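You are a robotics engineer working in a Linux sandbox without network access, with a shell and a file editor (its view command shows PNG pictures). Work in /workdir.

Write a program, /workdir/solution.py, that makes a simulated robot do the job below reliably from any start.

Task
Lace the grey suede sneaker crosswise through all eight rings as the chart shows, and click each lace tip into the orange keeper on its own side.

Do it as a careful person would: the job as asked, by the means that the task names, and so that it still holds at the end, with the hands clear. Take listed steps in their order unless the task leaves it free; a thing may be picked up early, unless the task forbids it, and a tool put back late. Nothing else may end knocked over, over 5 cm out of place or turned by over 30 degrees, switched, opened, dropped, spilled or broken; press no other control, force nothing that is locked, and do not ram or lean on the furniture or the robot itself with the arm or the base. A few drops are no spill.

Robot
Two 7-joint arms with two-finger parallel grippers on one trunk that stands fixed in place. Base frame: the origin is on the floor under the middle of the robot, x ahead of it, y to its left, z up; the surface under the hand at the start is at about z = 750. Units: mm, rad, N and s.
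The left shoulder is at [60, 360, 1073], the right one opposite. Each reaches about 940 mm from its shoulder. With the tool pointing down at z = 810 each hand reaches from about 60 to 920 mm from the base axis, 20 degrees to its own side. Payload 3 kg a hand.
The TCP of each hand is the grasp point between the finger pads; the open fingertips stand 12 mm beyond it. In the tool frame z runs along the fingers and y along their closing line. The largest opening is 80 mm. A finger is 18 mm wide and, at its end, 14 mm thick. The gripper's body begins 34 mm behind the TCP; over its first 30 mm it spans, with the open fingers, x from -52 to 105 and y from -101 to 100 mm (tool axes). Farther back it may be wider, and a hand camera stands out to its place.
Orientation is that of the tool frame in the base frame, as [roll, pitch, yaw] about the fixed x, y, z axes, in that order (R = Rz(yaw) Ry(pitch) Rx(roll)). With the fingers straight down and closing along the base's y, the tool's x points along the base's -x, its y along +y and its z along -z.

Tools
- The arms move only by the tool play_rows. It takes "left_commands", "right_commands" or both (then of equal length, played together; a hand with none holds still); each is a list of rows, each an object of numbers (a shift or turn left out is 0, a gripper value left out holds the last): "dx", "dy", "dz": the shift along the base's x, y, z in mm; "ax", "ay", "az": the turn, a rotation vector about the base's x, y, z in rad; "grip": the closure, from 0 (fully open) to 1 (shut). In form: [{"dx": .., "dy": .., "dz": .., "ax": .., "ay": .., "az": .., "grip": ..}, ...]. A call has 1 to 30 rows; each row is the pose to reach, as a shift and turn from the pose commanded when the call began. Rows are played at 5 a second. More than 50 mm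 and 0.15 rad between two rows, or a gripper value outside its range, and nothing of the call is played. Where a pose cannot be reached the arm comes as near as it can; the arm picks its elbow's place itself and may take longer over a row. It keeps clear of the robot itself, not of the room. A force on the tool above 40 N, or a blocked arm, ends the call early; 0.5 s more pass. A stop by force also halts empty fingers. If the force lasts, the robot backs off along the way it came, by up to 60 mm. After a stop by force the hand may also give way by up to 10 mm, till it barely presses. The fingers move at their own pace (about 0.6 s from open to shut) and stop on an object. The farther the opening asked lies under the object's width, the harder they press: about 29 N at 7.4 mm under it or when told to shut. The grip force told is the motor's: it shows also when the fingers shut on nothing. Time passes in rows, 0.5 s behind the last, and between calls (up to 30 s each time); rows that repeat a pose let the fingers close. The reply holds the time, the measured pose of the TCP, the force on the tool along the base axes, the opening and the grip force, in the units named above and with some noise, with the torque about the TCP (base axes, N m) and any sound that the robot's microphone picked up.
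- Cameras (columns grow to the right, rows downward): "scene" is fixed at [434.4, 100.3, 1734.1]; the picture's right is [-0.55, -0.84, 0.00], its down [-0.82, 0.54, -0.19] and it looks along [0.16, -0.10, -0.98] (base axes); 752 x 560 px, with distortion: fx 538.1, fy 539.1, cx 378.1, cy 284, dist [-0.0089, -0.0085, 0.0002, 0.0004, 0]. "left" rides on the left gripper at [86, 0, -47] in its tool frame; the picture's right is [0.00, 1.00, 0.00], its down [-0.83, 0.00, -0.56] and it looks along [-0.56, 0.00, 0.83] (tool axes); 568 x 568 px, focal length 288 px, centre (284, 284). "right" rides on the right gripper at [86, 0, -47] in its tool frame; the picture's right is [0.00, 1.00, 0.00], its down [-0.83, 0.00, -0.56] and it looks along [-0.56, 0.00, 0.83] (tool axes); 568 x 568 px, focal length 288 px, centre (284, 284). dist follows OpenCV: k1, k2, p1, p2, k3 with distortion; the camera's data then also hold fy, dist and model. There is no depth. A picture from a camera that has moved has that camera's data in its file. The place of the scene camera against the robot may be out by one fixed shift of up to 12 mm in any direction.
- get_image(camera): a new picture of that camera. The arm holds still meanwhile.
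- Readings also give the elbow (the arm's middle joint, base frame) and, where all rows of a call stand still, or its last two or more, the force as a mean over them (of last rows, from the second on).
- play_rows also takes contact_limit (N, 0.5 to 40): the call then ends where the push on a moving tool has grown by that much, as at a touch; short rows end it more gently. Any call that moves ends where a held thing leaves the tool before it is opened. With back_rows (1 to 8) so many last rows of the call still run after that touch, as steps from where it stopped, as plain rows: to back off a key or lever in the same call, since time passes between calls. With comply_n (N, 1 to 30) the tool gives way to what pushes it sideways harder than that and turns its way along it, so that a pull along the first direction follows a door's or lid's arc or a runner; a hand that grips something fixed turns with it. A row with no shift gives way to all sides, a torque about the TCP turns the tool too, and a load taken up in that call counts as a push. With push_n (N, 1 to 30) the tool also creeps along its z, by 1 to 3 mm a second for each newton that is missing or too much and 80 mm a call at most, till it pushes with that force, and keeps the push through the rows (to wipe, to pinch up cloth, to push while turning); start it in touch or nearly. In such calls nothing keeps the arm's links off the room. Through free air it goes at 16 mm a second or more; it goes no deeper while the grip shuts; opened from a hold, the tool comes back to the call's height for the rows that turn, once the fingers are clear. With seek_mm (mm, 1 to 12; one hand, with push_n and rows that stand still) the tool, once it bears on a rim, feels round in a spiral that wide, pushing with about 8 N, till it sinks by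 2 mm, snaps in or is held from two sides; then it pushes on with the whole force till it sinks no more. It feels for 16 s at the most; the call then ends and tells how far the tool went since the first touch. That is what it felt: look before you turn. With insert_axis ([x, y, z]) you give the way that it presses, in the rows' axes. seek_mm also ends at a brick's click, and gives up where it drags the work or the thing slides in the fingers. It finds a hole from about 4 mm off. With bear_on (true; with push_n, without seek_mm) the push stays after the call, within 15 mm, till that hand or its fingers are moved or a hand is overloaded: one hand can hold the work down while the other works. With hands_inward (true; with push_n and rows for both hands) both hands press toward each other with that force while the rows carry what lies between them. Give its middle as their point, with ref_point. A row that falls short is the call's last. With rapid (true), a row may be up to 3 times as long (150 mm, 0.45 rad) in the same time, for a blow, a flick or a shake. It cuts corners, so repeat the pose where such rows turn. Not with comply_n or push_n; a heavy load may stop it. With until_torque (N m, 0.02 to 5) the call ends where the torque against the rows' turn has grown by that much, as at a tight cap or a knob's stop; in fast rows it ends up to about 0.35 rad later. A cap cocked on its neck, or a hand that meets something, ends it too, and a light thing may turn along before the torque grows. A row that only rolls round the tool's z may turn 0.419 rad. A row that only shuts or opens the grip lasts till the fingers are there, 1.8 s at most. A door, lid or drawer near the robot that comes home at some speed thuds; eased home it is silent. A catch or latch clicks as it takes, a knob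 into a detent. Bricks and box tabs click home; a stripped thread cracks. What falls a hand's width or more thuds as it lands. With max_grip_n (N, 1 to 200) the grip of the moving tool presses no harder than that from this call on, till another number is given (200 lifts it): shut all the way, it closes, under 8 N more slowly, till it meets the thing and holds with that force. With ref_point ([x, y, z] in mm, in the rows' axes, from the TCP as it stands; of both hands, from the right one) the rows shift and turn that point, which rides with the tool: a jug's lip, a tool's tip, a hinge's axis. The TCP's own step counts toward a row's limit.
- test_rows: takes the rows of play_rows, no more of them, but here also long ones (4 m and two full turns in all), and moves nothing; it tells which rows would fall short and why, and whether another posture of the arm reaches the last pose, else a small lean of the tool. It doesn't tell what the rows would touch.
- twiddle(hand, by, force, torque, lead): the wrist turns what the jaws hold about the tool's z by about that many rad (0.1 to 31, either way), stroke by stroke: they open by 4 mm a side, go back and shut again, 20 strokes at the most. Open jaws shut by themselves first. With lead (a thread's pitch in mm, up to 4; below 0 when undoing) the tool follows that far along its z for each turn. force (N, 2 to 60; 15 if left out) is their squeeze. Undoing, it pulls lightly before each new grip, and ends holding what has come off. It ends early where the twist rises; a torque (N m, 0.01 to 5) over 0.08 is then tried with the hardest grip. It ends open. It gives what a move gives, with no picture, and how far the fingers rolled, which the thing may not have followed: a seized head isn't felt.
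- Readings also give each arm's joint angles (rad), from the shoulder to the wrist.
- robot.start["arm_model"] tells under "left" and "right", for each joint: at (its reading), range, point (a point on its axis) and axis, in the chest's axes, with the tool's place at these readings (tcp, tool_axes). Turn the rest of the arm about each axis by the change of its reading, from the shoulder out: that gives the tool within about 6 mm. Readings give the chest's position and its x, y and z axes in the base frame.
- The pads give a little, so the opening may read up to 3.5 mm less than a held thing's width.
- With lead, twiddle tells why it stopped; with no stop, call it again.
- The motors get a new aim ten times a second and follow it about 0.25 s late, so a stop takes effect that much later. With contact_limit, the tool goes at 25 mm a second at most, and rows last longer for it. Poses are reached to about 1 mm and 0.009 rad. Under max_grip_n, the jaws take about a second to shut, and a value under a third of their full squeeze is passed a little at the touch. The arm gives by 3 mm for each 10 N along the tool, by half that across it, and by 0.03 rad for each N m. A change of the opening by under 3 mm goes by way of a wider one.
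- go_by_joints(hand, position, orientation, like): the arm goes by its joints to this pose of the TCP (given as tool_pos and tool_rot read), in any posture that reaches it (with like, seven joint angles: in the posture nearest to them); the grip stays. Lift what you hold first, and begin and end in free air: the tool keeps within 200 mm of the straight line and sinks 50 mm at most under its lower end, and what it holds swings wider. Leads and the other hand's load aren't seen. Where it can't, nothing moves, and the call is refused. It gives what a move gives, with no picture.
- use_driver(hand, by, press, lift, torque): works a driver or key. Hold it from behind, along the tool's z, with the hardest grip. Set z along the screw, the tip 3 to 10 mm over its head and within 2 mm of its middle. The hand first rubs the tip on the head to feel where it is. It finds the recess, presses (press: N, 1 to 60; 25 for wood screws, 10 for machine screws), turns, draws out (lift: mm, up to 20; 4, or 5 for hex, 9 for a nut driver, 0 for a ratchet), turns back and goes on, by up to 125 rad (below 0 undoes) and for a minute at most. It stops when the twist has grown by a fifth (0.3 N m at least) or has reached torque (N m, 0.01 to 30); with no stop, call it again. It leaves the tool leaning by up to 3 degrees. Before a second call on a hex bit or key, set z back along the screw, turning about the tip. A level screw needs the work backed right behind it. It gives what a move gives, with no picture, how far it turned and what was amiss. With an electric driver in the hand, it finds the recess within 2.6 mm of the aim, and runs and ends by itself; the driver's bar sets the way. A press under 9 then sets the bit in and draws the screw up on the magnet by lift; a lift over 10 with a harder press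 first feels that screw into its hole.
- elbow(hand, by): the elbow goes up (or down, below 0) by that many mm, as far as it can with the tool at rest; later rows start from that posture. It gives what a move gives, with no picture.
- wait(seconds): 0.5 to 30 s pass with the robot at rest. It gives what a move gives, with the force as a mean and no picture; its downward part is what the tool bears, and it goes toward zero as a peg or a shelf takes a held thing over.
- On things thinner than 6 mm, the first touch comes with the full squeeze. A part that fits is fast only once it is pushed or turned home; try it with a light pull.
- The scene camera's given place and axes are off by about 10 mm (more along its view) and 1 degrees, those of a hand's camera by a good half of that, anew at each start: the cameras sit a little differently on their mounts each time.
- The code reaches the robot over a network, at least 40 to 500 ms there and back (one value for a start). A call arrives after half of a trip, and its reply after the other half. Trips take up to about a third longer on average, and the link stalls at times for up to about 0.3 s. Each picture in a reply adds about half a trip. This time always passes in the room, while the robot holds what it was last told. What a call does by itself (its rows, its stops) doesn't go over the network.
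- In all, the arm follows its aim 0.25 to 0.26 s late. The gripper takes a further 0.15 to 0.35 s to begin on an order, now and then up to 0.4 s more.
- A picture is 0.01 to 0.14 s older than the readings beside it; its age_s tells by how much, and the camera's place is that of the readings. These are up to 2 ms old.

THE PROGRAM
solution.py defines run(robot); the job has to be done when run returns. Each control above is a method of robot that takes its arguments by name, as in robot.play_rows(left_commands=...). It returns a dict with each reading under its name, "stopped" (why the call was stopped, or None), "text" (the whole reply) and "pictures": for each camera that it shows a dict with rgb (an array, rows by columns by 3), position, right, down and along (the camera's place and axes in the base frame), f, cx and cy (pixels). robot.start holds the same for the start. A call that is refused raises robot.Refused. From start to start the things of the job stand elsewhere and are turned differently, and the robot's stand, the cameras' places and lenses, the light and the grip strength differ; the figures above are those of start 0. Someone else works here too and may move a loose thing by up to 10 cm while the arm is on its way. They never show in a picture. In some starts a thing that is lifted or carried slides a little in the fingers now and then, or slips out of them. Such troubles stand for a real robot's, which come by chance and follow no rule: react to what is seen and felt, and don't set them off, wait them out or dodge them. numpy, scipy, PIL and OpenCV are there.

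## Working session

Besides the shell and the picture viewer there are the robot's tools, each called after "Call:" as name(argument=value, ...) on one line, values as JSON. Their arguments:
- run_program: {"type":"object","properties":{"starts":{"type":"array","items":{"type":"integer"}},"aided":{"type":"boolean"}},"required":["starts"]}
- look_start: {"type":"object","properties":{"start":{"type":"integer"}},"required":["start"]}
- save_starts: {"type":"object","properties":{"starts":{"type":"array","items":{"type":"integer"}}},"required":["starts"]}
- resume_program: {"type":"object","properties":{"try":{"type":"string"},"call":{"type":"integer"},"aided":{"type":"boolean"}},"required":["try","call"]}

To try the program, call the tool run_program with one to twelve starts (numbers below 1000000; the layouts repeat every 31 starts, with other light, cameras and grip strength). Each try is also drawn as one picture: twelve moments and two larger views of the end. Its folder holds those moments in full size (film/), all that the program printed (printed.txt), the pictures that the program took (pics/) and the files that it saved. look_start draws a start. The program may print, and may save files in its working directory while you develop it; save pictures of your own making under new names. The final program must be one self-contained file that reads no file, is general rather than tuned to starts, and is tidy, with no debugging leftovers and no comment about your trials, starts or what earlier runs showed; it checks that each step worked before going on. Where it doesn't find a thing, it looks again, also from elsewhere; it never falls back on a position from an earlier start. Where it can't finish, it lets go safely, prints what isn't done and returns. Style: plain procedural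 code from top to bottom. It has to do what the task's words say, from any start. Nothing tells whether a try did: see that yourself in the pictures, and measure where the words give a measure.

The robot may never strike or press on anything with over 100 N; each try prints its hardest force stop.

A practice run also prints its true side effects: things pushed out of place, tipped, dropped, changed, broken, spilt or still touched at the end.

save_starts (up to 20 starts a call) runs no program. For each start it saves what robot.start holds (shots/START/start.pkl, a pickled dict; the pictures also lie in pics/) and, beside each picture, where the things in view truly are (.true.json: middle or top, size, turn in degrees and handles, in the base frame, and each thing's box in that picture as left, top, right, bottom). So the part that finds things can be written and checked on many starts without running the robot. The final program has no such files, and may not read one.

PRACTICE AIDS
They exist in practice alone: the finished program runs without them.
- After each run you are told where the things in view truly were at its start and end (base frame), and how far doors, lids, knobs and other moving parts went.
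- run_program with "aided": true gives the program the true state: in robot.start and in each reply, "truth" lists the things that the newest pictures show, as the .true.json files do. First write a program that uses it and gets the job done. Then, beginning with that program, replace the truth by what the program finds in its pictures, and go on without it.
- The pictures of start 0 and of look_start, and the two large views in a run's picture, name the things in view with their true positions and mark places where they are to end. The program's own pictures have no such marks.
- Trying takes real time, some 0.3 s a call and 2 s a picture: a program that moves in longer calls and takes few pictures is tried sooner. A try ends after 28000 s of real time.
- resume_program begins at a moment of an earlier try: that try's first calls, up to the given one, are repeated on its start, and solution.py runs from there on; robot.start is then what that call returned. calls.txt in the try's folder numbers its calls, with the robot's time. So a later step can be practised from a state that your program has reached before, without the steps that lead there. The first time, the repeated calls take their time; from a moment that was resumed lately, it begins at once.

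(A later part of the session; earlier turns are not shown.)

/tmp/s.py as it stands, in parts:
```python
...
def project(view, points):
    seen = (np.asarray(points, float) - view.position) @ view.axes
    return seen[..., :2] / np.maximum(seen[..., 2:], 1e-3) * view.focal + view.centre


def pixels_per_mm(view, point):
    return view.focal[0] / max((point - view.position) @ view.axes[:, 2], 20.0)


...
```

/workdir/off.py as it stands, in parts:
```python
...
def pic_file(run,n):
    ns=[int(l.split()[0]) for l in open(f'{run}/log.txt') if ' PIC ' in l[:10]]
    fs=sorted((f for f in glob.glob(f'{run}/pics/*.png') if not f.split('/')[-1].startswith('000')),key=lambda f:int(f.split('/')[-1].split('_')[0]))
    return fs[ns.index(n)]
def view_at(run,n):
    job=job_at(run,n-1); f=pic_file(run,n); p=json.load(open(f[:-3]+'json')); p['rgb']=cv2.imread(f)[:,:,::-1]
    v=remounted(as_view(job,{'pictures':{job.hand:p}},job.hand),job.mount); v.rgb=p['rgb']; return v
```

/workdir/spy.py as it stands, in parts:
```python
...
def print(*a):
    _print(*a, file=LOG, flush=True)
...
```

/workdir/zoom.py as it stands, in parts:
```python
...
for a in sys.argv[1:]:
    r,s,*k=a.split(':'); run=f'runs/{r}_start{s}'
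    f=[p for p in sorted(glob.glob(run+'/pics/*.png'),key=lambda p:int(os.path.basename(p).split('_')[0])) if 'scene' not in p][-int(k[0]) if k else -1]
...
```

View /tmp/m.png

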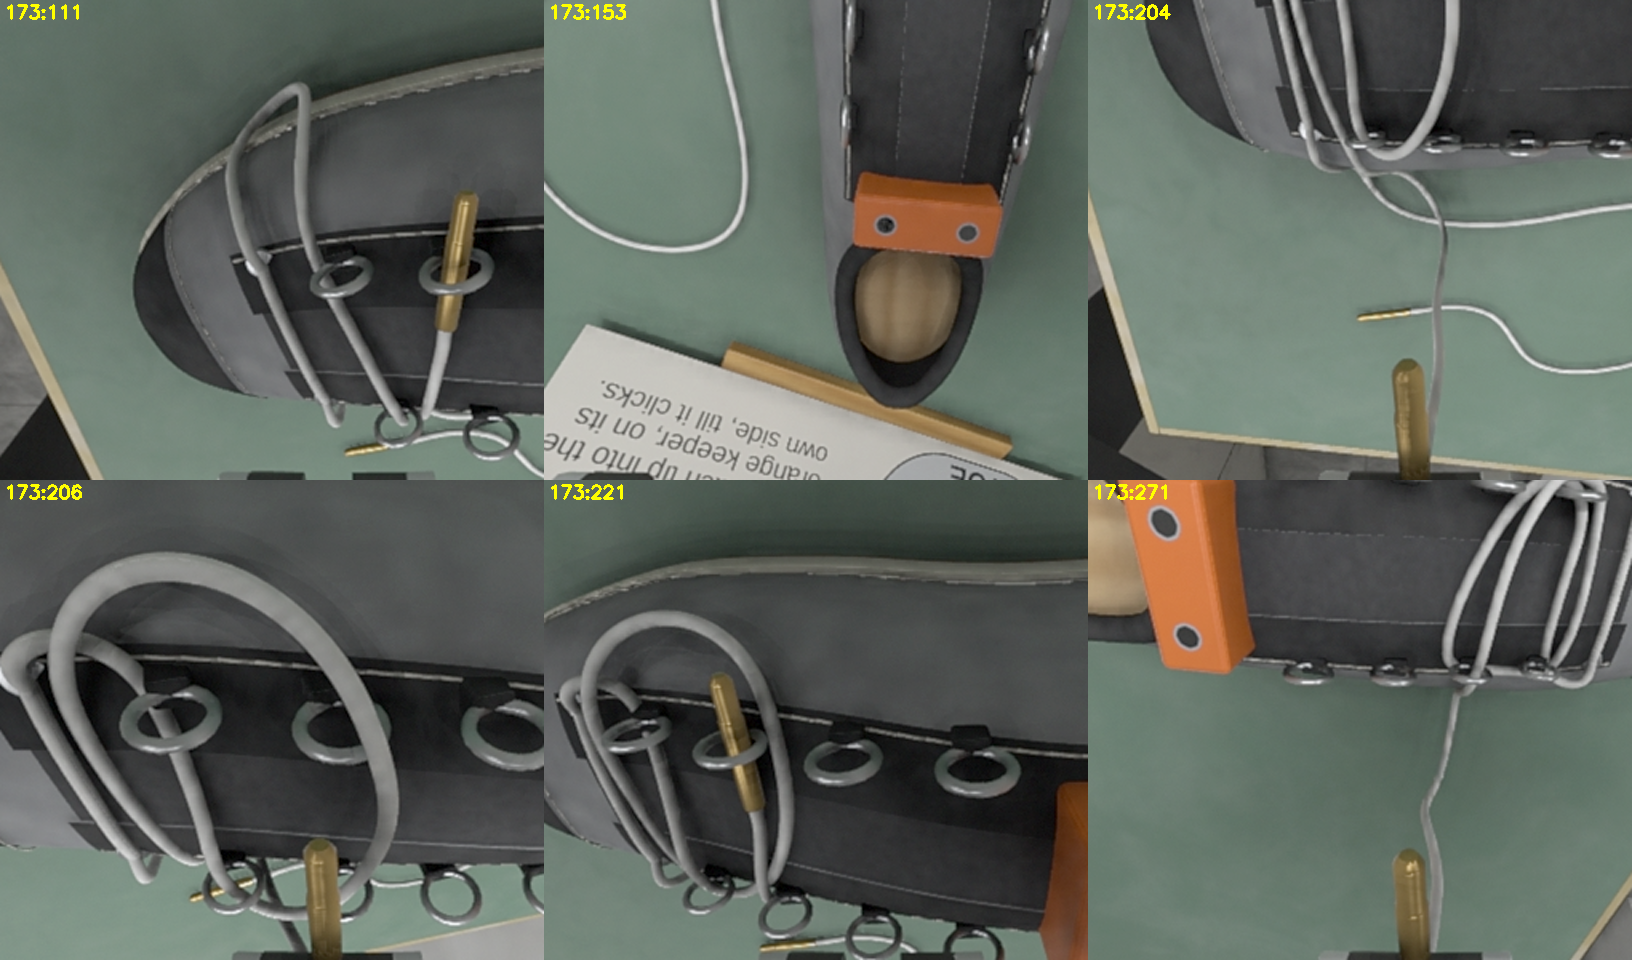

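```bash
cd /workdir && cat > rz.py <<'E'
import sys
from off import *
# rz.py cols x,y,z halfwidth_mm run:start:n ... : crop round a point of the shoe
cols=int(sys.argv[1]); P=np.array(list(map(float,sys.argv[2].split(',')))); H=float(sys.argv[3]); ims=[]
for a in sys.argv[4:]:
    r,s,n=a.split(':'); run=f'runs/{r}_start{s}'
    ns=[int(l.split()[0]) for l in open(f'{run}/log.txt') if ' PIC ' in l[:10]]; n=min(ns,key=lambda k:abs(k-int(n)))
    v=view_at(run,n); c=project(v,P); k=H*pixels_per_mm(v,P); S=380
    M=np.array([[2*k/S,0,c[0]-k],[0,2*k/S,c[1]-k]])
    im=cv2.warpAffine(np.ascontiguousarray(v.rgb[:,:,::-1]),M,(S,S),flags=cv2.WARP_INVERSE_MAP|cv2.INTER_CUBIC)
    im=(255*(im/255.)**0.7).astype(np.uint8); cv2.putText(im,f'{s}:{n}',(4,18),0,.6,(0,255,255),2); ims.append(im)
while len(ims)%cols: ims.append(ims[0]*0)
cv2.imwrite('/tmp/m.png',np.vstack([np.hstack(ims[i:i+cols]) for i in range(0,len(ims),cols)]))
E
grep -a "PIC" runs/036_start161/log.txt | awk '$1>140 && $1<225 {printf "%s:%s ", $1, substr($3,1,6)}'; echo; grep -a "PIC" runs/035_start157/log.txt | awk '$1>300 && $1<385 {printf "%s:%s ", $1, substr($3,1,6)}'; python3 rz.py 4 -85,10,88 55 036:173:113 036:173:156 036:173:166 036:173:204 036:161:150 036:161:166 036:161:175 036:161:219 035:157:314 035:157:331 035:157:341 035:157:382
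```

```text
142:tips_n 144:tips_n 146:tips_n 148:free_s 164:view_k 167:tips_n 169:tips_n 171:tips_n 173:tips_n 175:free_s 194:tips_n 196:tips_n 198:tips_n 200:tips_n 219:survey 221:put_th 
306:tips_n 308:tips_n 310:tips_n 312:tips_n 314:free_s 330:view_k 333:tips_n 335:tips_n 337:tips_n 339:tips_n 341:free_s 357:tips_n 359:tips_n 361:tips_n 363:tips_n 382:survey 384:put_th 
```

View /tmp/m.png

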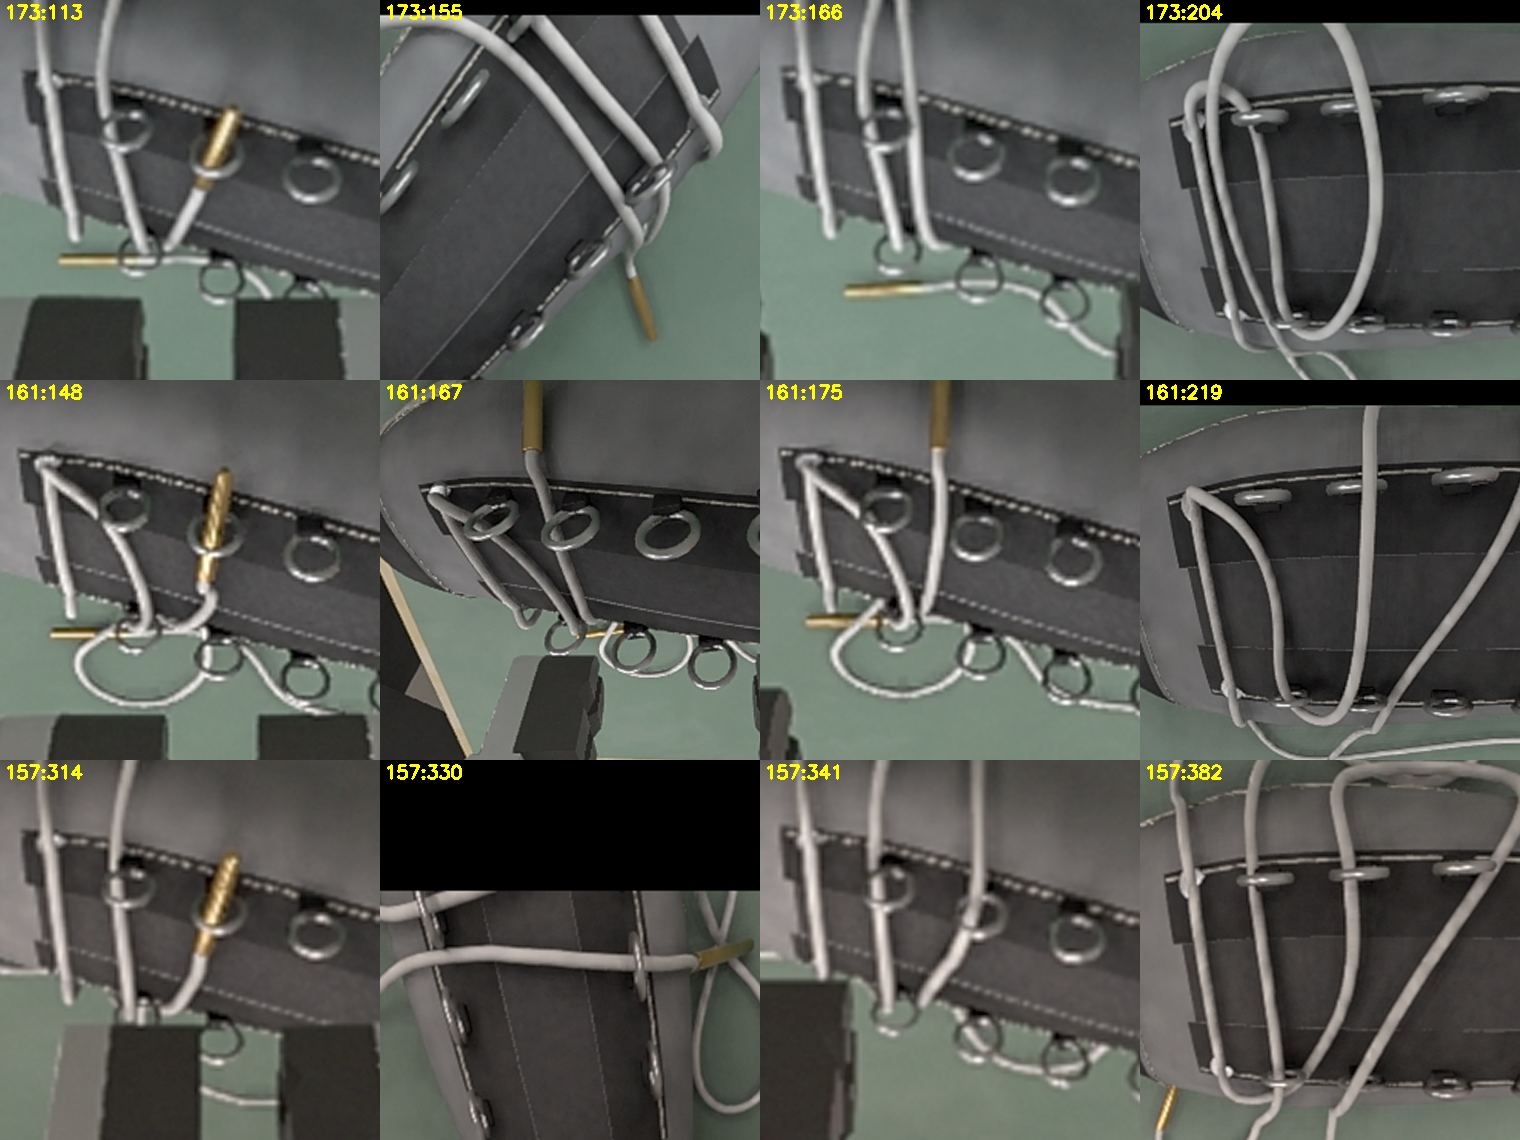

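```bash
cd /workdir && cat > /tmp/j.py <<'E'
import glob,re,sys
import numpy as np
tot={}; 
for run in sorted(sum((glob.glob(f'runs/{p}_*') for p in sys.argv[1:]),[])):
    try: L=[re.sub(r'\s+',' ',l.strip()).replace('[ ','[').replace(' ]',']') for l in open(run+'/log.txt')]
    except FileNotFoundError: continue
    i=0
    while i<len(L):
        if L[i].startswith('TIP'): tip=L[i]
        if L[i].startswith('HELD') and ' draw_out ' in L[i+1]:
            m=re.match(r'TIP (\S+) rings (\d) nose \[(.*?)\] mid .* axis \[(.*?)\]',tip); key=('A' if m[1]=='1' else 'B')+str(int(m[2])+1)
            j=i+1; ev=[]; held=L[i]; drop=False
            while not L[j].startswith(('TIP','NOTIP')) and j<len(L)-1:
                if 'DROP' in L[j]: drop=True
                if re.match(r'\d+ \S+ (draw_out|lay_down<draw_out) ',L[j]) and 'stopped in' in L[j]:
                    p=[round(float(x)) for x in re.search(r'p \[(.*?)\]',L[j])[1].split()]
                    if p[2]>30: ev.append(('d' if ' draw_out ' in L[j] else 'l')+str(abs(p[1])))
                j+=1
            k=j
            while k<len(L)-1 and not L[k].startswith('DRAWN'): k+=1
            d=L[k].split()
            t=tot.setdefault(key,[0,0]); t[0]+=1; t[1]+=bool(ev)
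            if (ev or d[0]=='DRAWN' and d[1]!=key[1]) and not drop: print(run[5:].replace('_start',':'),L[i+1].split()[0],key,m[3],'|',m[4],'|',' '.join(ev),'->',d[1],d[-1])
        i+=1
print(tot)
E
python3 /tmp/j.py 031 032 033 035 036
```

```text
031:36 229 A4 -17.8 42.4 99.9 | 26. 95. -15. | d45 -> 4 323
031:39 425 B2 -69.1 -40.1 89.6 | 51. -85. 11. | d49 -> 2 464
031:41 61 A1 -98.6 -43.9 81.5 | 25. -95. 18. | d59 -> 1 389
031:51 362 B2 -74.1 -45.8 87.3 | 16. -99. -3. | d48 -> 2 465
032:69 167 A3 -43.2 -41.7 96.6 | 48. -87. 6. | d49 d65 d59 d69 -> 3 394
032:71 63 A1 -97.6 -42.9 81.2 | 31. -93. 20. | d52 -> 1 390
032:71 125 A2 -72.6 43.4 89.5 | 25. 96. 13. | d47 -> 2 464
032:71 499 B4 -16.7 -45.2 99.5 | 24. -94. -24. | d50 -> 4 318
032:75 197 A3 -50. -43.9 96.1 | 5. -100. 0. | d75 -> 3 395
032:87 375 A4 -15.5 43.1 100.5 | 47. 87. -13. | d51 -> 4 326
032:89 233 A4 -16.5 45.8 98.7 | 35. 91. -22. | d55 -> 4 324
032:91 117 A2 -75. 45.6 88.5 | 11. 99. 5. | d52 d59 d61 -> 2 466
032:91 240 A4 -16.5 44.8 100. | 30. 94. -15. | d50 d61 d59 d60 -> 4 324
033:105 353 B2 -72.7 -42.7 87.3 | 28. -96. -1. | d57 d66 -> 2 464
033:109 116 A2 -67.4 37.2 91.5 | 67. 69. 26. | d48 -> 2 465
033:109 445 B1 -95.9 43.8 79.4 | 41. 91. 5. | d53 -> 1 535
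033:110 177 A3 -45.7 -40.5 96.7 | 38. -92. 5. | d60 d59 d61 d59 -> 3 394
033:112 60 A1 -98.2 -43.3 80.7 | 28. -94. 19. | d60 d61 d59 -> 1 389
033:114 401 B3 -48.1 44.5 93.5 | 17. 98. -15. | d56 -> 3 393
033:115 62 A1 -100.6 -46.3 77.8 | 15. -99. -0. | d46 d56 -> 1 391
033:121 183 A3 -50.5 -46.7 93.3 | 10. -99. -12. | d52 d60 -> 3 395
035:158 652 A3 -41.9 -40.3 97.6 | 56. -82. 11. | d53 d59 -> 3 395
035:159 116 A2 -72.2 43.9 89.2 | 25. 96. 10. | d52 d69 d57 -> 2 466
035:162 323 B1 -99.7 45.2 77.4 | 21. 98. -4. | d57 d62 -> 1 538
035:165 63 A1 -95.7 -37.8 80.6 | 52. -82. 24. | d49 -> 1 390
035:166 230 A2 -72.9 44.5 87.2 | 24. 97. -2. |  -> 1 515
035:166 411 A4 -14.2 43.3 102.5 | 43. 90. -4. | d48 -> 4 289
035:166 636 B2 -73.3 -43.9 87.1 | 25. -97. -3. | d47 d53 -> 2 420
035:166 808 B3 -48.5 45.4 93.3 | 16. 97. -17. | d48 d60 -> 3 379
036:155 174 A3 -47.6 -45.3 94.9 | 21. -97. -7. | d58 d56 d55 d56 -> 3 394
036:157 162 A2 -73. 42.6 90.4 | 25. 96. 15. | d61 d60 -> 2 445
036:160 64 A1 -97.6 -44.1 79.6 | 31. -94. 12. | d58 d58 d57 -> 1 389
036:167 286 A4 -17.5 45.7 99.8 | 36. 92. -17. |  -> 3 379
036:173 120 A2 -71.7 45. 89.4 | 28. 95. 11. | d50 d66 d60 d57 d60 l92 l97 -> 1 515
036:173 300 A3 -50.2 -46.6 95.3 | 3. -100. -2. | d48 -> done: keeper.
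{'A1': [60, 6], 'A2': [64, 6], 'A3': [60, 7], 'A4': [58, 5], 'B1': [55, 2], 'B2': [54, 4], 'B3': [53, 2], 'B4': [52, 2]}
```

```bash
cd /workdir; ls; wc -l p1.py p2.py p3.py old/final_034.py; cp old/final_034.py solution.py
```

```text
brief.py
cmp.py
dev.py
e1.py
e2.py
e3.py
e4.py
e5.py
endsheet.py
ev.py
evs.sh
fp.py
kin.py
lib0.py
lib1.py
lint.py
mk.sh
mk2.py
mont.py
mp.py
off.py
old
p1.py
p2.py
p3.py
pics
pics.py
runs
rz.py
shots
solution.py
spy.py
start0
tipdbg.py
tmp
trk.py
vis.py
x1.py
x2.py
x3.py
x4.py
x5.py
x6.py
x7.py
x8.py
x_drop.py
x_short.py
zoom.py
   505 p1.py
   853 p2.py
   136 p3.py
  1466 old/final_034.py
  2960 total
```

```bash
cd /workdir; cat p3.py
```

```text
# ---------------------------------------------------------------- the job

def free_tip(job, end, seen):
    """Bring a tip that lies badly onto the open table, by the tip itself or, after misses, by its lace."""
    on_shoe = end.drawn and end.tip.middle[2] > 15
    ways = [haul_lace] if not seen else [haul_lace, shift_tip] if (end.misses + 2 * on_shoe) % 3 == 2 else [shift_tip, haul_lace]
    if not any(way(job, end) for way in ways):
        end.misses = 0
        raise Trouble("a lace tip lies where the hand cannot take it" if seen else "a lace tip is not to be seen")


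def next_step(job, end):
    """Look at this end's tip and do the next thing that its place calls for."""
    unwind_shoulder(job)
    tip = find_tip(job, end)
    if tip is None:
        return free_tip(job, end, seen=False)
    if end.entered and lies_in_ring(tip, end.rings + 1, -end.side):
        return draw_out(job, end)
    if has_left_ring(end, margin=0):
        count_ring(end, 1)
    end.entered = False
    upright = is_due_for_keeper(job, end)
    grasp = plan_rear_grasp(job, tip, upright) if end.misses < 2 else None
    if grasp is None:
        return free_tip(job, end, seen=True)
    if end.rings == 4 and not upright:
        parking = free_spot(job, end, row_point(4, end.side), free_length(end) - 60, in_hand(tip, *grasp[:2]), upright=True)
    grip_tip(job, end, *grasp)
    if end.drawn:
        position, axes = pose(job)
        travel(job, (brought_in_reach(job, np.r_[position[:2], 150.0], axes), axes), step=12)
    else:
        # The first end's long first loop would fall on the other end, so part of it waits for the next ring.
        draw_slack(job, end, spare=140.0 if end.home == 1 and end.rings == 1 and not end.strayed else 0.0)
        end.drawn = True
    if end.rings == 4 and upright:
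        click_in(job, end)
    elif end.rings == 4:
        lay_down(job, end, parking, run_in=60)
    elif upright:
        lay_down(job, end, free_spot(job, end, row_point(end.rings, end.side), resting_distance(end), job.held))
    else:
        put_through(job, end)


def let_go(job, end):
    """After a mishap: lay down a tip that is still held, or note where it has fallen, and rise clear."""
    job.reading = listen(job, job.robot.wait(seconds=1))
    if job.held is not None and holds_tip(job):
        try:
            spot = free_spot(job, end, row_point(end.rings, end.side), resting_distance(end), job.held, is_laced(end))
            lay_down(job, end, spot, run_in=70)
        except (Trouble, job.robot.Refused) as trouble:
            print(f"The tip could not be laid down: {trouble}.")
    if job.held is not None:
        release(job, end, 14)
        if has_left_ring(end, margin=6):
            count_ring(end, 1)
        if not end.entered:
            end.drawn, end.strayed = end.drawn and end.rings != 1, True
            below = np.r_[end.tip.middle[:2], shoe_height(end.tip.middle) + TIP_RADIUS]
            end.tip = make_tip(below + TIP_LENGTH / 2 * level(end.tip.axis), level(end.tip.axis))
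    set_opening(job, 14)
    position, axes = pose(job)
    travel(job, (brought_in_reach(job, position - 30 * axes[:, 2], axes), axes), step=8, may_stop=True)


def unfinished_end(job):
    """The left end is laced first; then the right end is laced and clicked in, and the left one last."""
    left, right = job.ends[1], job.ends[-1]
    return left if not is_laced(left) else right if not right.clicked else left if not left.clicked else None


def loose_end(side):
    """An end of the lace before any ring; its tip is first looked for on the table beside the toe."""
    beside_toe = make_tip(np.array([ROWS[0, 0] - TIP_LENGTH, side * 130, TIP_RADIUS]), -HEEL)
    return SimpleNamespace(home=side, side=side, tip=beside_toe, rings=0, misses=0,
                           entered=False, drawn=True, strayed=False, clicked=False)


def lace_shoe(job):
    mishaps = 0
    for _ in range(MOST_STEPS):
        end = unfinished_end(job)
        if end is None or mishaps > MOST_MISHAPS:
            break
        try:
            next_step(job, end)
            if unfinished_end(job) is None:
                check_keeper(job)
        except (Trouble, job.robot.Refused) as trouble:
            print(f"Trying again: {trouble}.")
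            mishaps += 1
            try:
                let_go(job, end)
                if unfinished_end(job):
                    measure_shoe(job)
            except (Trouble, job.robot.Refused) as trouble:
                print(f"While recovering: {trouble}.")


def withdraw(job):
    """Open the fingers and take the hand clear of the shoe and the lace."""
    job.held = None
    try:
        set_opening(job, 14)
        park(job, job.hand)
    except (Trouble, job.robot.Refused) as trouble:
        print(f"The arm could not be drawn back: {trouble}.")


def report(job):
    if not job.ends:
        print("Not done: the lacing was not begun.")
    for side, end in job.ends.items():
        if not end.clicked:
            print(f"Not done: the {SIDE_NAMES[side]} end is through {end.rings} of its 4 rings, and its tip is not in the keeper.")


def run(robot):
    job = SimpleNamespace(robot=robot, reading=robot.start, hand="left", shoulder=shoulder_place(robot, "left"),
                          origin=TABLE_HEIGHT * UP, axes=np.eye(3), mount=np.zeros(6), held=None, ends={},
                          heard="", travel_height=TRAVEL_HEIGHT,
                          gains={camera: white_balance(picture) for camera, picture in robot.start["pictures"].items()})
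    try:
        choose_arm(job)
        calibrate(job)
        job.ends = {side: loose_end(side) for side in SIDE_NAMES}
        lace_shoe(job)
    except (Trouble, robot.Refused) as trouble:
        print(f"Giving up: {trouble}.")
    withdraw(job)
    report(job)
```

```bash
cd /workdir; sed -n 1,430p p2.py
```

```text
def follow_shoe(job, view):
    """Put the frame back on the shoe if this view shows that it has shifted; returns by how much."""
    open_sides = [side for side in (-1, 1) if not job.ends[side].clicked]
    pixels = keeper_holes(view) if len(open_sides) == 2 else last_hole(view, *open_sides)
    if pixels is None:
        return np.inf
    holes = np.array([at_height(view, pixel, KEEPER[2]) for pixel in pixels])
    shift = np.mean(holes - [hole_point(side) for side in open_sides], axis=0)
    turn = np.arctan2(holes[0, 0] - holes[-1, 0], holes[-1, 1] - holes[0, 1])
    moved = max(np.linalg.norm(shift), np.linalg.norm(shift + turn * ROWS[1, 0] * LEFT))
    if moved > 1.0:
        move_frame(job, shift, np.degrees(turn))
    return moved


def measure_shoe(job):
    """Look at the keeper from several sides until the frame is seen to sit on the shoe; only roughly if a hole is covered."""
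    for attempt, yaw in enumerate((0, 35, -35, 0, 35, -35)):
        if attempt == 3:
            find_shoe(job)
        if follow_shoe(job, view_keeper(job, yaw, 0, 0, 60, 0, 140)) < 4:
            break


# ---------------------------------------------------------------- finding a tip

def brass_marks(view, near):
    """The two end pixels of each slim brass mark that has a tip's size at about that point's distance.

    The stricter colours part a tip from wood, cardboard or reflected light that it touches, and leaving out
    thin lines parts it from the sole's brown edge; two patches in line may be one tip with lace across it.
    """
    scale = pixels_per_mm(view, near)
    disc = cv2.getStructuringElement(cv2.MORPH_ELLIPSE, (int(5 * scale) | 1,) * 2)
    keeper = ndimage.binary_dilation(ndimage.binary_opening(orange_mask(view)), np.ones((3, 3)))
    masks = [brass_mask(view, yellow) for yellow in (0.27, 0.33, 0.39, 0.45)]
    if abs(near[1]) < 100 and near[2] < 75:
        masks.append(ndimage.binary_opening(masks[0], np.ones((int(2.5 * scale) + 1,) * 2)))
    marks = []
    for brass in masks:
        mask = cv2.morphologyEx((brass & ~keeper).astype(np.uint8), cv2.MORPH_CLOSE, disc) * ~keeper
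        _, labels, stats, centres = cv2.connectedComponentsWithStats(mask)
        areas = stats[:, 4] / scale ** 2
        halves = itertools.combinations(np.flatnonzero((areas > 15) & (areas < 130)), 2)
        patches = [[i] for i in np.flatnonzero((areas > 45) & (areas < 520))]
        patches += [[i, j] for i, j in halves if areas[i] + areas[j] > 45 and np.linalg.norm(centres[i] - centres[j]) < 30 * scale]
        for patch in patches:
            pixels = np.argwhere(np.isin(labels, patch))[:, ::-1]
            middle = pixels.mean(0)
            spreads, directions = np.linalg.eigh(np.cov(pixels.T))
            along = (pixels - middle) @ directions[:, 1]
            mark = middle + np.outer([along.min(), along.max()], directions[:, 1])
            known = any(min(abs(mark - other).max(), abs(mark - other[::-1]).max()) < 2 * scale for other in marks)
            if 2.6 < np.sqrt(12 * spreads[0]) / scale < 9.5 and 9 < np.ptp(along) / scale < 60 and not known:
                marks.append(mark)
    return marks


def crossing(views, pixels):
    """The point nearest to the rays through one pixel of each view, and by how much they miss it."""
    across = [np.eye(3) - np.outer(d, d) for d in map(ray, views, pixels)]
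    point = np.linalg.solve(sum(across), sum(a @ view.position for a, view in zip(across, views)))
    return point, sum(np.linalg.norm(a @ (point - view.position)) for a, view in zip(across, views))


def whiteness_beyond(views, end, outward):
    sideways = unit(np.cross(outward, end - views[0].position))
    points = end + np.array([[a * outward + b * sideways for b in (-2, 0, 2)] for a in (3, 5, 7)])
    return np.mean([np.log(sample(view, np.minimum(view.red, view.blue), points).max(1) + 5) for view in views])


def yellowness(views, points):
    return np.mean([np.median(sample(view, ~orange_mask(view) * (view.red - view.blue) / (view.red + 5), points)) for view in views])


def tip_from_marks(views, marks, heading):
    """The tip whose ends lie at these pixels of the two views, or None; the lace tells its rear from its nose."""
    (nose, nose_miss), (rear, rear_miss) = (crossing(views, pair) for pair in zip(*marks))
    if max(nose_miss, rear_miss) > 3.5 or not 19 < np.linalg.norm(nose - rear) < 42 or not -5 < min(nose[2], rear[2]) < 160:
        return None
    line, beyond = np.linspace(nose, rear, 14)[1:-1], np.outer([4, 6, 8, 10], unit(nose - rear))
    beside, yellow = 6 * level(np.cross(nose - rear, UP)), yellowness(views, line)
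    runs_on = min(yellowness(views, nose + beyond), yellowness(views, rear - beyond)) > 0.4 * yellow
    if yellow < 0.34 or runs_on or max(yellowness(views, line + beside), yellowness(views, line - beside)) > 0.65 * yellow:
        return None
    if max(nose[2], rear[2]) < 10:
        heights = [max((point[2] + TIP_RADIUS) / 2, TIP_RADIUS) for point in (nose, rear)]
        nose, rear = (at_height(views[1], pixel, height) for pixel, height in zip(marks[1], heights))
    axis = unit(nose - rear)
    if whiteness_beyond(views, nose, axis) - whiteness_beyond(views, rear, -axis) > 0.35 * axis @ heading:
        nose, rear, axis = rear, nose, -axis
    slant = abs(unit(rear - (views[0].position + views[1].position) / 2) @ axis)
    length = np.linalg.norm(nose - rear) - TIP_RADIUS * slant / max(np.sqrt(1 - slant ** 2), 0.5)
    if axis[2] < -0.75 and length < 30:
        # The lower part of a tip that points down mirrors the table and is not seen as brass.
        nose, length = rear + (TIP_LENGTH + 2) * axis, 30
    tip = make_tip(nose - np.clip(length - TIP_LENGTH, -2, 2) / 2 * axis, axis)
    tip.views, tip.length, tip.misfit = views, length, abs(length - TIP_LENGTH) + nose_miss + rear_miss
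    return tip


def tips_in(views, near, heading):
    """The tips that both views show, each from the pair of marks that fits it best."""
    pairs = itertools.product(*(brass_marks(view, near) for view in views), (1, -1))
    found = [tip_from_marks(views, (first, second[::order]), heading) for first, second, order in pairs]
    tips = []
    for tip in sorted(filter(None, found), key=lambda tip: tip.misfit):
        if tip.misfit < 14 and all(np.linalg.norm(tip.middle - better.middle) > 14 for better in tips):
            tips.append(tip)
    return tips


def hovering(job, position):
    """The position, raised as far as the half-open hand needs to pass over the shoe and a tip standing in the keeper."""
    height = shoe_height(position + grid(range(-28, 29, 2), range(-28, 29, 2), (0,))).max() + 24
    if any(end.clicked for end in job.ends.values()):
        height = max(height, np.interp(np.linalg.norm(position[:2]), (60, 70, 125, 135), (180, 128, 128, 0)))
    return np.r_[position[:2], max(position[2], height)]


def tips_near(job, place, heading, ahead):
    """Take two pictures side by side over a place and return the tips there."""
    centre = np.r_[place[:2], max(100.0, place[2] + 48)]
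    axes = easy_axes(job, centre, ahead, 25)
    offsets, views = [axes @ [-25, aside, 0] for aside in (-30, 30)], []
    for offset in offsets:
        centre = brought_in_reach(job, centre + offset, axes) - offset
    if jaw_width(job) > 35:
        set_opening(job, 30)
    for offset in sorted(offsets, key=lambda offset: offset @ (centre - pose(job)[0])):
        position = hovering(job, centre + offset)
        now, now_axes = pose(job)
        if views or np.linalg.norm((position - now)[:2]) < 70 and now_axes[:, 0] @ axes[:, 0] > 0.8:
            height = max(min(now[2], hovering(job, now * [1, 1, 0])[2]), position[2])
            travel(job, (np.r_[now[:2], max(now[2], height)], now_axes), (np.r_[position[:2], height], axes), (position, axes))
        else:
            hop(job, position, axes, opening=30)
        views.append(look(job))
    return tips_in(views, place, heading)


def survey_marks(job):
    """Survey the shoe and the table round it; yields the place and direction of each brass mark."""
    axes = hand_axes(level(shoulder(job)))
    for along, across in ((-90, 0), (-90, -170), (-90, 170), (-250, 0), (20, -110), (20, 110)):
        hop(job, brought_in_reach(job, np.array([along, across, 290.0]), axes), axes, opening=80)
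        view = look(job)
        found = []
        for mark in brass_marks(view, view.position * [1, 1, 0] + [0, 0, 30] - 100 * axes[:, 0]):
            heights = np.arange(130.0, 0.0, -2.0)
            line = np.array([at_height(view, mark.mean(0), height) for height in heights])
            height = heights[np.argmax(heights <= shoe_height(line) + 3)]
            first, second = (at_height(view, pixel, height) for pixel in mark)
            middle = (first + second) / 2
            known = any(np.linalg.norm(middle - place) < 20 for place, _ in found)
            if np.linalg.norm(middle) < END_LENGTH and np.linalg.norm(first - second) < 60 and not known:
                found.append((middle, unit(second - first)))
        yield found


def own_tip(job, end, tips):
    """Of the tips seen, the one that belongs to this end of the lace."""
    def distance(tip, other):
        return np.linalg.norm(tip.middle - other.middle)

    other = job.ends[-end.home]
    around = grid(range(-30, 31, 10), range(-30, 31, 10), (0,))
    tips = [tip for tip in tips if tip.middle[2] < shoe_height(tip.middle + around).max() + 30]
    if other.clicked:
        tips = [tip for tip in tips if distance(tip, other.tip) > 15]
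    else:
        others = min(tips, key=lambda tip: distance(tip, other.tip) - min(distance(tip, end.tip), 70), default=None)
        if others and distance(others, other.tip) < min(70, distance(others, end.tip)):
            other.tip = others
            tips = [tip for tip in tips if distance(tip, others) > 6]
    tips = [tip for tip in tips if np.linalg.norm(tip.rear - row_point(end.rings, end.side)) < free_length(end) + ROW_LENGTH]
    return min(tips, key=lambda tip: distance(tip, end.tip), default=None)


def search_tip(job, end):
    """Look everywhere for this end's tip; None if it is hidden."""
    for found in survey_marks(job):
        for place, direction in sorted(found, key=lambda mark: np.linalg.norm(mark[0] - end.tip.middle))[:3]:
            outward = direction * np.sign(direction[1] * place[1] + 1e-9)
            tip = own_tip(job, end, tips_near(job, place, np.zeros(3), outward))
            if tip:
                return tip
    return None


def straightened(tip, side):
    """Where the tip of a laced end comes to rest, once the springy lace has pushed it as far from the last ring as it goes."""
    ring = row_point(4, side) * [1, 1, 0]
    along, across, _ = (tip.nose - ring) * [1, side, 1]
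    outward = about(UP, -side * np.clip(np.degrees(np.arctan2(along, across)), -66, 10)) @ (side * LEFT)
    return make_tip(ring + (END_LENGTH - 4 * ROW_LENGTH + 12) * outward + TIP_RADIUS * UP, outward)


def find_tip(job, end):
    """Look at this end's tip until it is seen to lie still; search if it is not where it was left. None if it stays unseen."""
    turns, searched = [0, 0, 50, -50], False
    for _ in range(14):
        guess = straightened(end.tip, end.side) if is_laced(end) and len(turns) % 2 else end.tip
        ahead = about(UP, turns[0] + 180 * is_due_for_keeper(job, end)) @ guess.axis
        tip = own_tip(job, end, tips_near(job, guess.middle, guess.axis, ahead))
        if not tip:
            turns.pop(0)
        if not turns and not searched:
            measure_shoe(job)
            tip, searched = search_tip(job, end), True
        if tip:
            moved = max(np.linalg.norm(tip.nose - end.tip.nose), np.linalg.norm(tip.rear - end.tip.rear))
            end.tip, turns = tip, [turns[0] if turns else 0, 0, 50, -50]
            if moved < 2.5:
                return tip
        if not turns:
            break
    return None


def lies_on_table(tip):
    return max(tip.nose[2], tip.rear[2]) < 6.5 and tip.length > 31


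def lies_in_ring(tip, row, side):
    ring = row_point(row, side)
    if side * tip.axis[1] < 0.4:
        return False
    out = (tip.nose[1] - ring[1]) / tip.axis[1]
    return 8 < out < TIP_LENGTH + 4 and np.linalg.norm(tip.nose - out * tip.axis - ring) < 6.5


# ---------------------------------------------------------------- taking and laying down a tip

def finger_points(opening):
    across = np.r_[opening / 2:opening / 2 + FINGER_THICKNESS + 1:2]
    return grid(range(-9, 10, 3), np.r_[-across, across], (FINGER_END,))


def blocked_share(tip, position, axes, opening):
    """How much of the table under and between the fingers is covered by anything but this tip."""
    points = position + grid(range(-10, 11, 2), np.arange(-17.5 - opening / 2, 17.6 + opening / 2), (FINGER_END,)) @ axes.T
    points[:, 2] = 2
    beside = abs((points - tip.rear) @ np.cross(UP, level(tip.axis)))
    points = points[beside > 5.5 + 0.3 * np.maximum((tip.rear - points) @ tip.axis, 0)]
    return 1 - np.mean(np.max([sample(view, table_mask(view), points) for view in tip.views], axis=0))


def rear_grasp_pose(tip, upright, yaw=0):
    """For threading, the nose points toward the camera; to be stood upright, away from it."""
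    heading = about(UP, yaw) @ level(tip.axis)
    if upright:
        axes = hand_axes(-heading) @ about([0, 1, 0], -KEEPER_LEAN)
        touch, corner = tip.rear + 2.5 * tip.axis, [PAD_HALF, 0, FINGER_END]
    else:
        axes = hand_axes(heading)
        touch, corner = tip.rear + 3.0 * tip.axis, [0, 0, FINGER_END]
    return np.r_[touch[:2], -1.0] - axes @ corner, axes


def plan_rear_grasp(job, tip, upright):
    if not lies_on_table(tip):
        return None
    for yaw, opening in itertools.product((0, 8, -8) if upright else (0, 10, -10, 18, -18, 24, -24, 30, -30), (22, 17, 13)):
        position, axes = rear_grasp_pose(tip, upright, yaw)
        opening += abs(yaw) / 3
        if in_reach(job, position, axes) and body_is_clear(position, axes) and blocked_share(tip, position, axes, opening) < 0.02:
            return position, axes, opening
    return None


def plan_any_grasp(job, tip, misses):
    """The grasp with most room for the fingers, however the tip lies, or None; misses shift it along the tip."""
    best, least, favoured = None, np.inf, (5, 18, 30)[misses // 2 % 3]
    low = tip.middle[2] < 8
    leans, offsets = ((0, 18, 35), (0,)) if low else ((0, 20, -20, 45, -45), (0, 7, -7))
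    for lean, offset, from_nose, yaw, roll in itertools.product(leans, offsets, (1, 5, 12, 18, 25, 32), range(-180, 180, 15), (0, -15, 15)):
        slope = np.clip(np.degrees(np.arcsin(tip.axis[2])) * np.cos(np.radians(yaw)), -20, 20)
        axes = hand_axes(about(UP, yaw) @ level(tip.axis)) @ about([0, 1, 0], slope + lean) @ about([1, 0, 0], roll)
        askew = abs(axes[:, 1] @ tip.axis)
        if askew > 0.55 or low and lean and not 12 <= from_nose <= 25 + 7 * (abs(yaw) < 90):
            continue
        opening = 12 + 20 * askew
        position = tip.nose - from_nose * tip.axis - axes @ [offset, 0, 6.5]
        fingers = position + finger_points(opening) @ axes.T
        sunk = max(np.max(shoe_height(fingers) - fingers[:, 2]), 0)
        cost = sunk + 6 * askew + abs(roll) / 15 + abs(from_nose - favoured) / 15 + abs(yaw) / 120
        cost += abs(offset) + abs(lean) / 20 * (not low)
        if sunk < 14 and cost < least and in_reach(job, position, axes) and body_is_clear(position + sunk * UP, axes, margin=3):
            cost += 60 * blocked_share(tip, position, axes, opening) * low
            if cost < least:
                position[2] += max(-1.0 - fingers[:, 2].min(), 0)
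                best, least = (position, axes, opening), cost
    return best


def lower_fingers(job, position, axes, short):
    """Come down gently; a touch may stop the fingers `short` of the place and no more."""
    for _ in range(4):
        touched = travel(job, (position, axes), step=2, contact_limit=3, may_stop=True)
        push = job.reading[job.hand + "_force"][2]
        if touched or push > 2 or -0.8 < pose(job)[0][2] - position[2] < 0.6:
            break
    now, _ = pose(job)
    if now[2] > position[2] + short:
        raise Trouble("something is in the way of the fingers")
    if push > 1.5:
        travel(job, (now + 0.3 * push * UP, axes))


def in_hand(tip, position, axes):
    """Where a tip will sit, in the tool's frame, once the fingers have closed on it at this pose."""
    nose, axis = axes.T @ (tip.nose - position), axes.T @ tip.axis
    from_nose = np.clip((nose - [0, 0, 9]) @ axis, 0, TIP_LENGTH)
    in_jaws = unit(axis * [1, 0, 1])
    return make_tip((nose - from_nose * axis) * [1, 0, 1] + from_nose * in_jaws, in_jaws)


def close_softly(job):
    play(job, [{"grip": 1.0}], max_grip_n=7)


def squeeze(job, holds):
    """Firm up a soft grip; lace caught in place of a tip is not squeezed, as it may stick in the pads."""
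    if holds is holds_tip and jaw_width(job) < 3.15:
        raise Trouble("the fingers have missed the tip")
    for force in (200, 25, 200, 25) if holds is holds_tip else (18,):
        play(job, [{"grip": 1.0}] * 2, max_grip_n=force)
        if not holds(job):
            raise Trouble("the fingers did not close on what they came for")
        if job.reading[job.hand + "_gripper_force"] > 16:
            break


def pinch(job, end, holds, position, axes, opening, short=2.8):
    """Come down on this end's tip or lace and take hold of it."""
    on_table = position[2] < 20
    end.misses += 1
    above = position - (15 if on_table else 25) * axes[:, 2]
    now, now_axes = pose(job)
    near = np.linalg.norm((now - position)[:2]) < 75 and now_axes[:, 0] @ axes[:, 0] > 0.7
    hop(job, above, axes, opening=opening, height=max(above[2] + 15, now[2]) if near else None)
    settle(job, above, axes, tolerance=1.2)
    if on_table and opening > 14:
        # The fingers reach farther as they close, so most of the closing is done off the table.
        lower_fingers(job, position + 2.2 * UP, axes, short - 1)
        set_opening(job, 11)
    for _ in range(3):
        lower_fingers(job, position, axes, short)
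        height = pose(job)[0][2]
        close_softly(job)
        if not on_table or holds is holds_lace or pose(job)[0][2] < height + 1.1:
            break
        set_opening(job, 11)
    else:
        raise Trouble("the fingers ride up on the tip")
    squeeze(job, holds)
    end.misses = 0


def grip_tip(job, end, position, axes, opening, short=2.8):
    pinch(job, end, holds_tip, position, axes, opening, short)
    job.held = in_hand(end.tip, *pose(job))


def holding(job, nose, axes):
    """The pose that puts the held tip's nose at a point."""
    return nose - axes @ job.held.nose, axes


def release(job, end, opening):
    position, axes = pose(job)
    end.tip = make_tip(position + axes @ job.held.nose, axes @ job.held.axis)
    job.held = None
    set_opening(job, opening)


def laying_pose(job, held, spot):
    """The pose that lays a tip, so held, at a spot; the hand leans where that helps it to reach."""
    axes = hand_axes(spot.axis * np.sign(held.axis[0] + 0.05))
    choices = []
    for lean in (0, 6, -6, 12, -12, 18, -18):
        leaning = axes @ about([0, 1, 0], lean)
        lowest = np.r_[grid((-PAD_HALF, PAD_HALF), (0,), (FINGER_END,)), [held.nose, held.rear] - TIP_RADIUS * leaning[2]] @ leaning[2]
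        position = np.r_[(spot.nose - leaning @ held.nose)[:2], 1.2 - lowest.min()]
        cost = max(wrist_distance(job, position, leaning), WRIST_REACH - 15) + 10 * max(abs(leaning[2] @ held.axis), 0.25)
        choices.append((cost, position, leaning))
    return min(choices, key=lambda choice: choice[0])[1:]


def free_spot(job, end, ring, distance, held, upright=False):
    """Look over the table beside a ring and choose where a tip can be laid and taken again.

    Slack lace pushes a tip on, so there has to be more table and more reach ahead of it;
    an end that is laid far out springs straight in time.
    """
    side = np.sign(ring[1])
    place = np.array([-75.0, side * (170 if upright else 70 + 0.6 * distance), 200 + 0.25 * distance])
    axes = easy_axes(job, place, (-side if upright else side) * LEFT, 45)
    hop(job, brought_in_reach(job, place, axes), axes)
    view = look(job)
    along, across = np.arange(-420, 241, 2), side * np.arange(0, 461, 2)
    bare = sample(view, table_mask(view), grid(along, across, (2,))).reshape(len(along), len(across)) > 0.5
    table = ndimage.binary_closing(bare, iterations=4)
    bare, table = (2 * ndimage.distance_transform_edt(np.pad(mask, 1))[1:-1, 1:-1] for mask in (bare, table))

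    def lack(room, point, needed):
        return max(needed - room[int((point[0] + 420) / 2), int(abs(point[1]) / 2)], 0)

    def overreach(tip):
        return max(wrist_distance(job, *rear_grasp_pose(tip, upright)) - WRIST_REACH + 5, 0)

    choices = []
    for away, bearing, bend in grid(range(90, int(max(distance, 200)) + 1, 10), range(-66, 31, 6), range(-45, 46, 15)):
        rear = ring * [1, 1, 0] + away * about(UP, -side * bearing) @ (side * LEFT) + TIP_RADIUS * UP
        heading = about(UP, -side * (bearing + bend)) @ (side * LEFT)
        tip = make_tip(rear + TIP_LENGTH * heading, heading)
        pushed_on = make_tip(tip.nose + np.clip(distance - 100, 10, 45) * heading, heading)
        cost = (lack(bare, tip.rear, 42) ** 2 / 2 + lack(bare, tip.nose, 24) ** 2 + lack(table, pushed_on.nose, 32) ** 2) / 10
        cost += overreach(pushed_on) / 6 + max(90 - np.linalg.norm(tip.middle - job.ends[-end.home].tip.middle), 0) ** 2 / 800
        if distance > 200:
            at_rest = straightened(tip, side)
            cost += lack(table, at_rest.nose, 65) ** 2 / 150 + overreach(at_rest) / 10
        if not lack(table, tip.nose, 12):
            choices.append((cost + (abs(away - distance) / 30) ** 1.5 + abs(bearing) / 25 + (bend / 20) ** 2, tip))
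    for _, tip in sorted(choices, key=lambda choice: choice[0]):
        poses = [laying_pose(job, held, tip), rear_grasp_pose(tip, upright)]
        if all(in_reach(job, p + 8 * level(p - shoulder(job)), a) and body_is_clear(p, a, margin=12) for p, a in poses):
```

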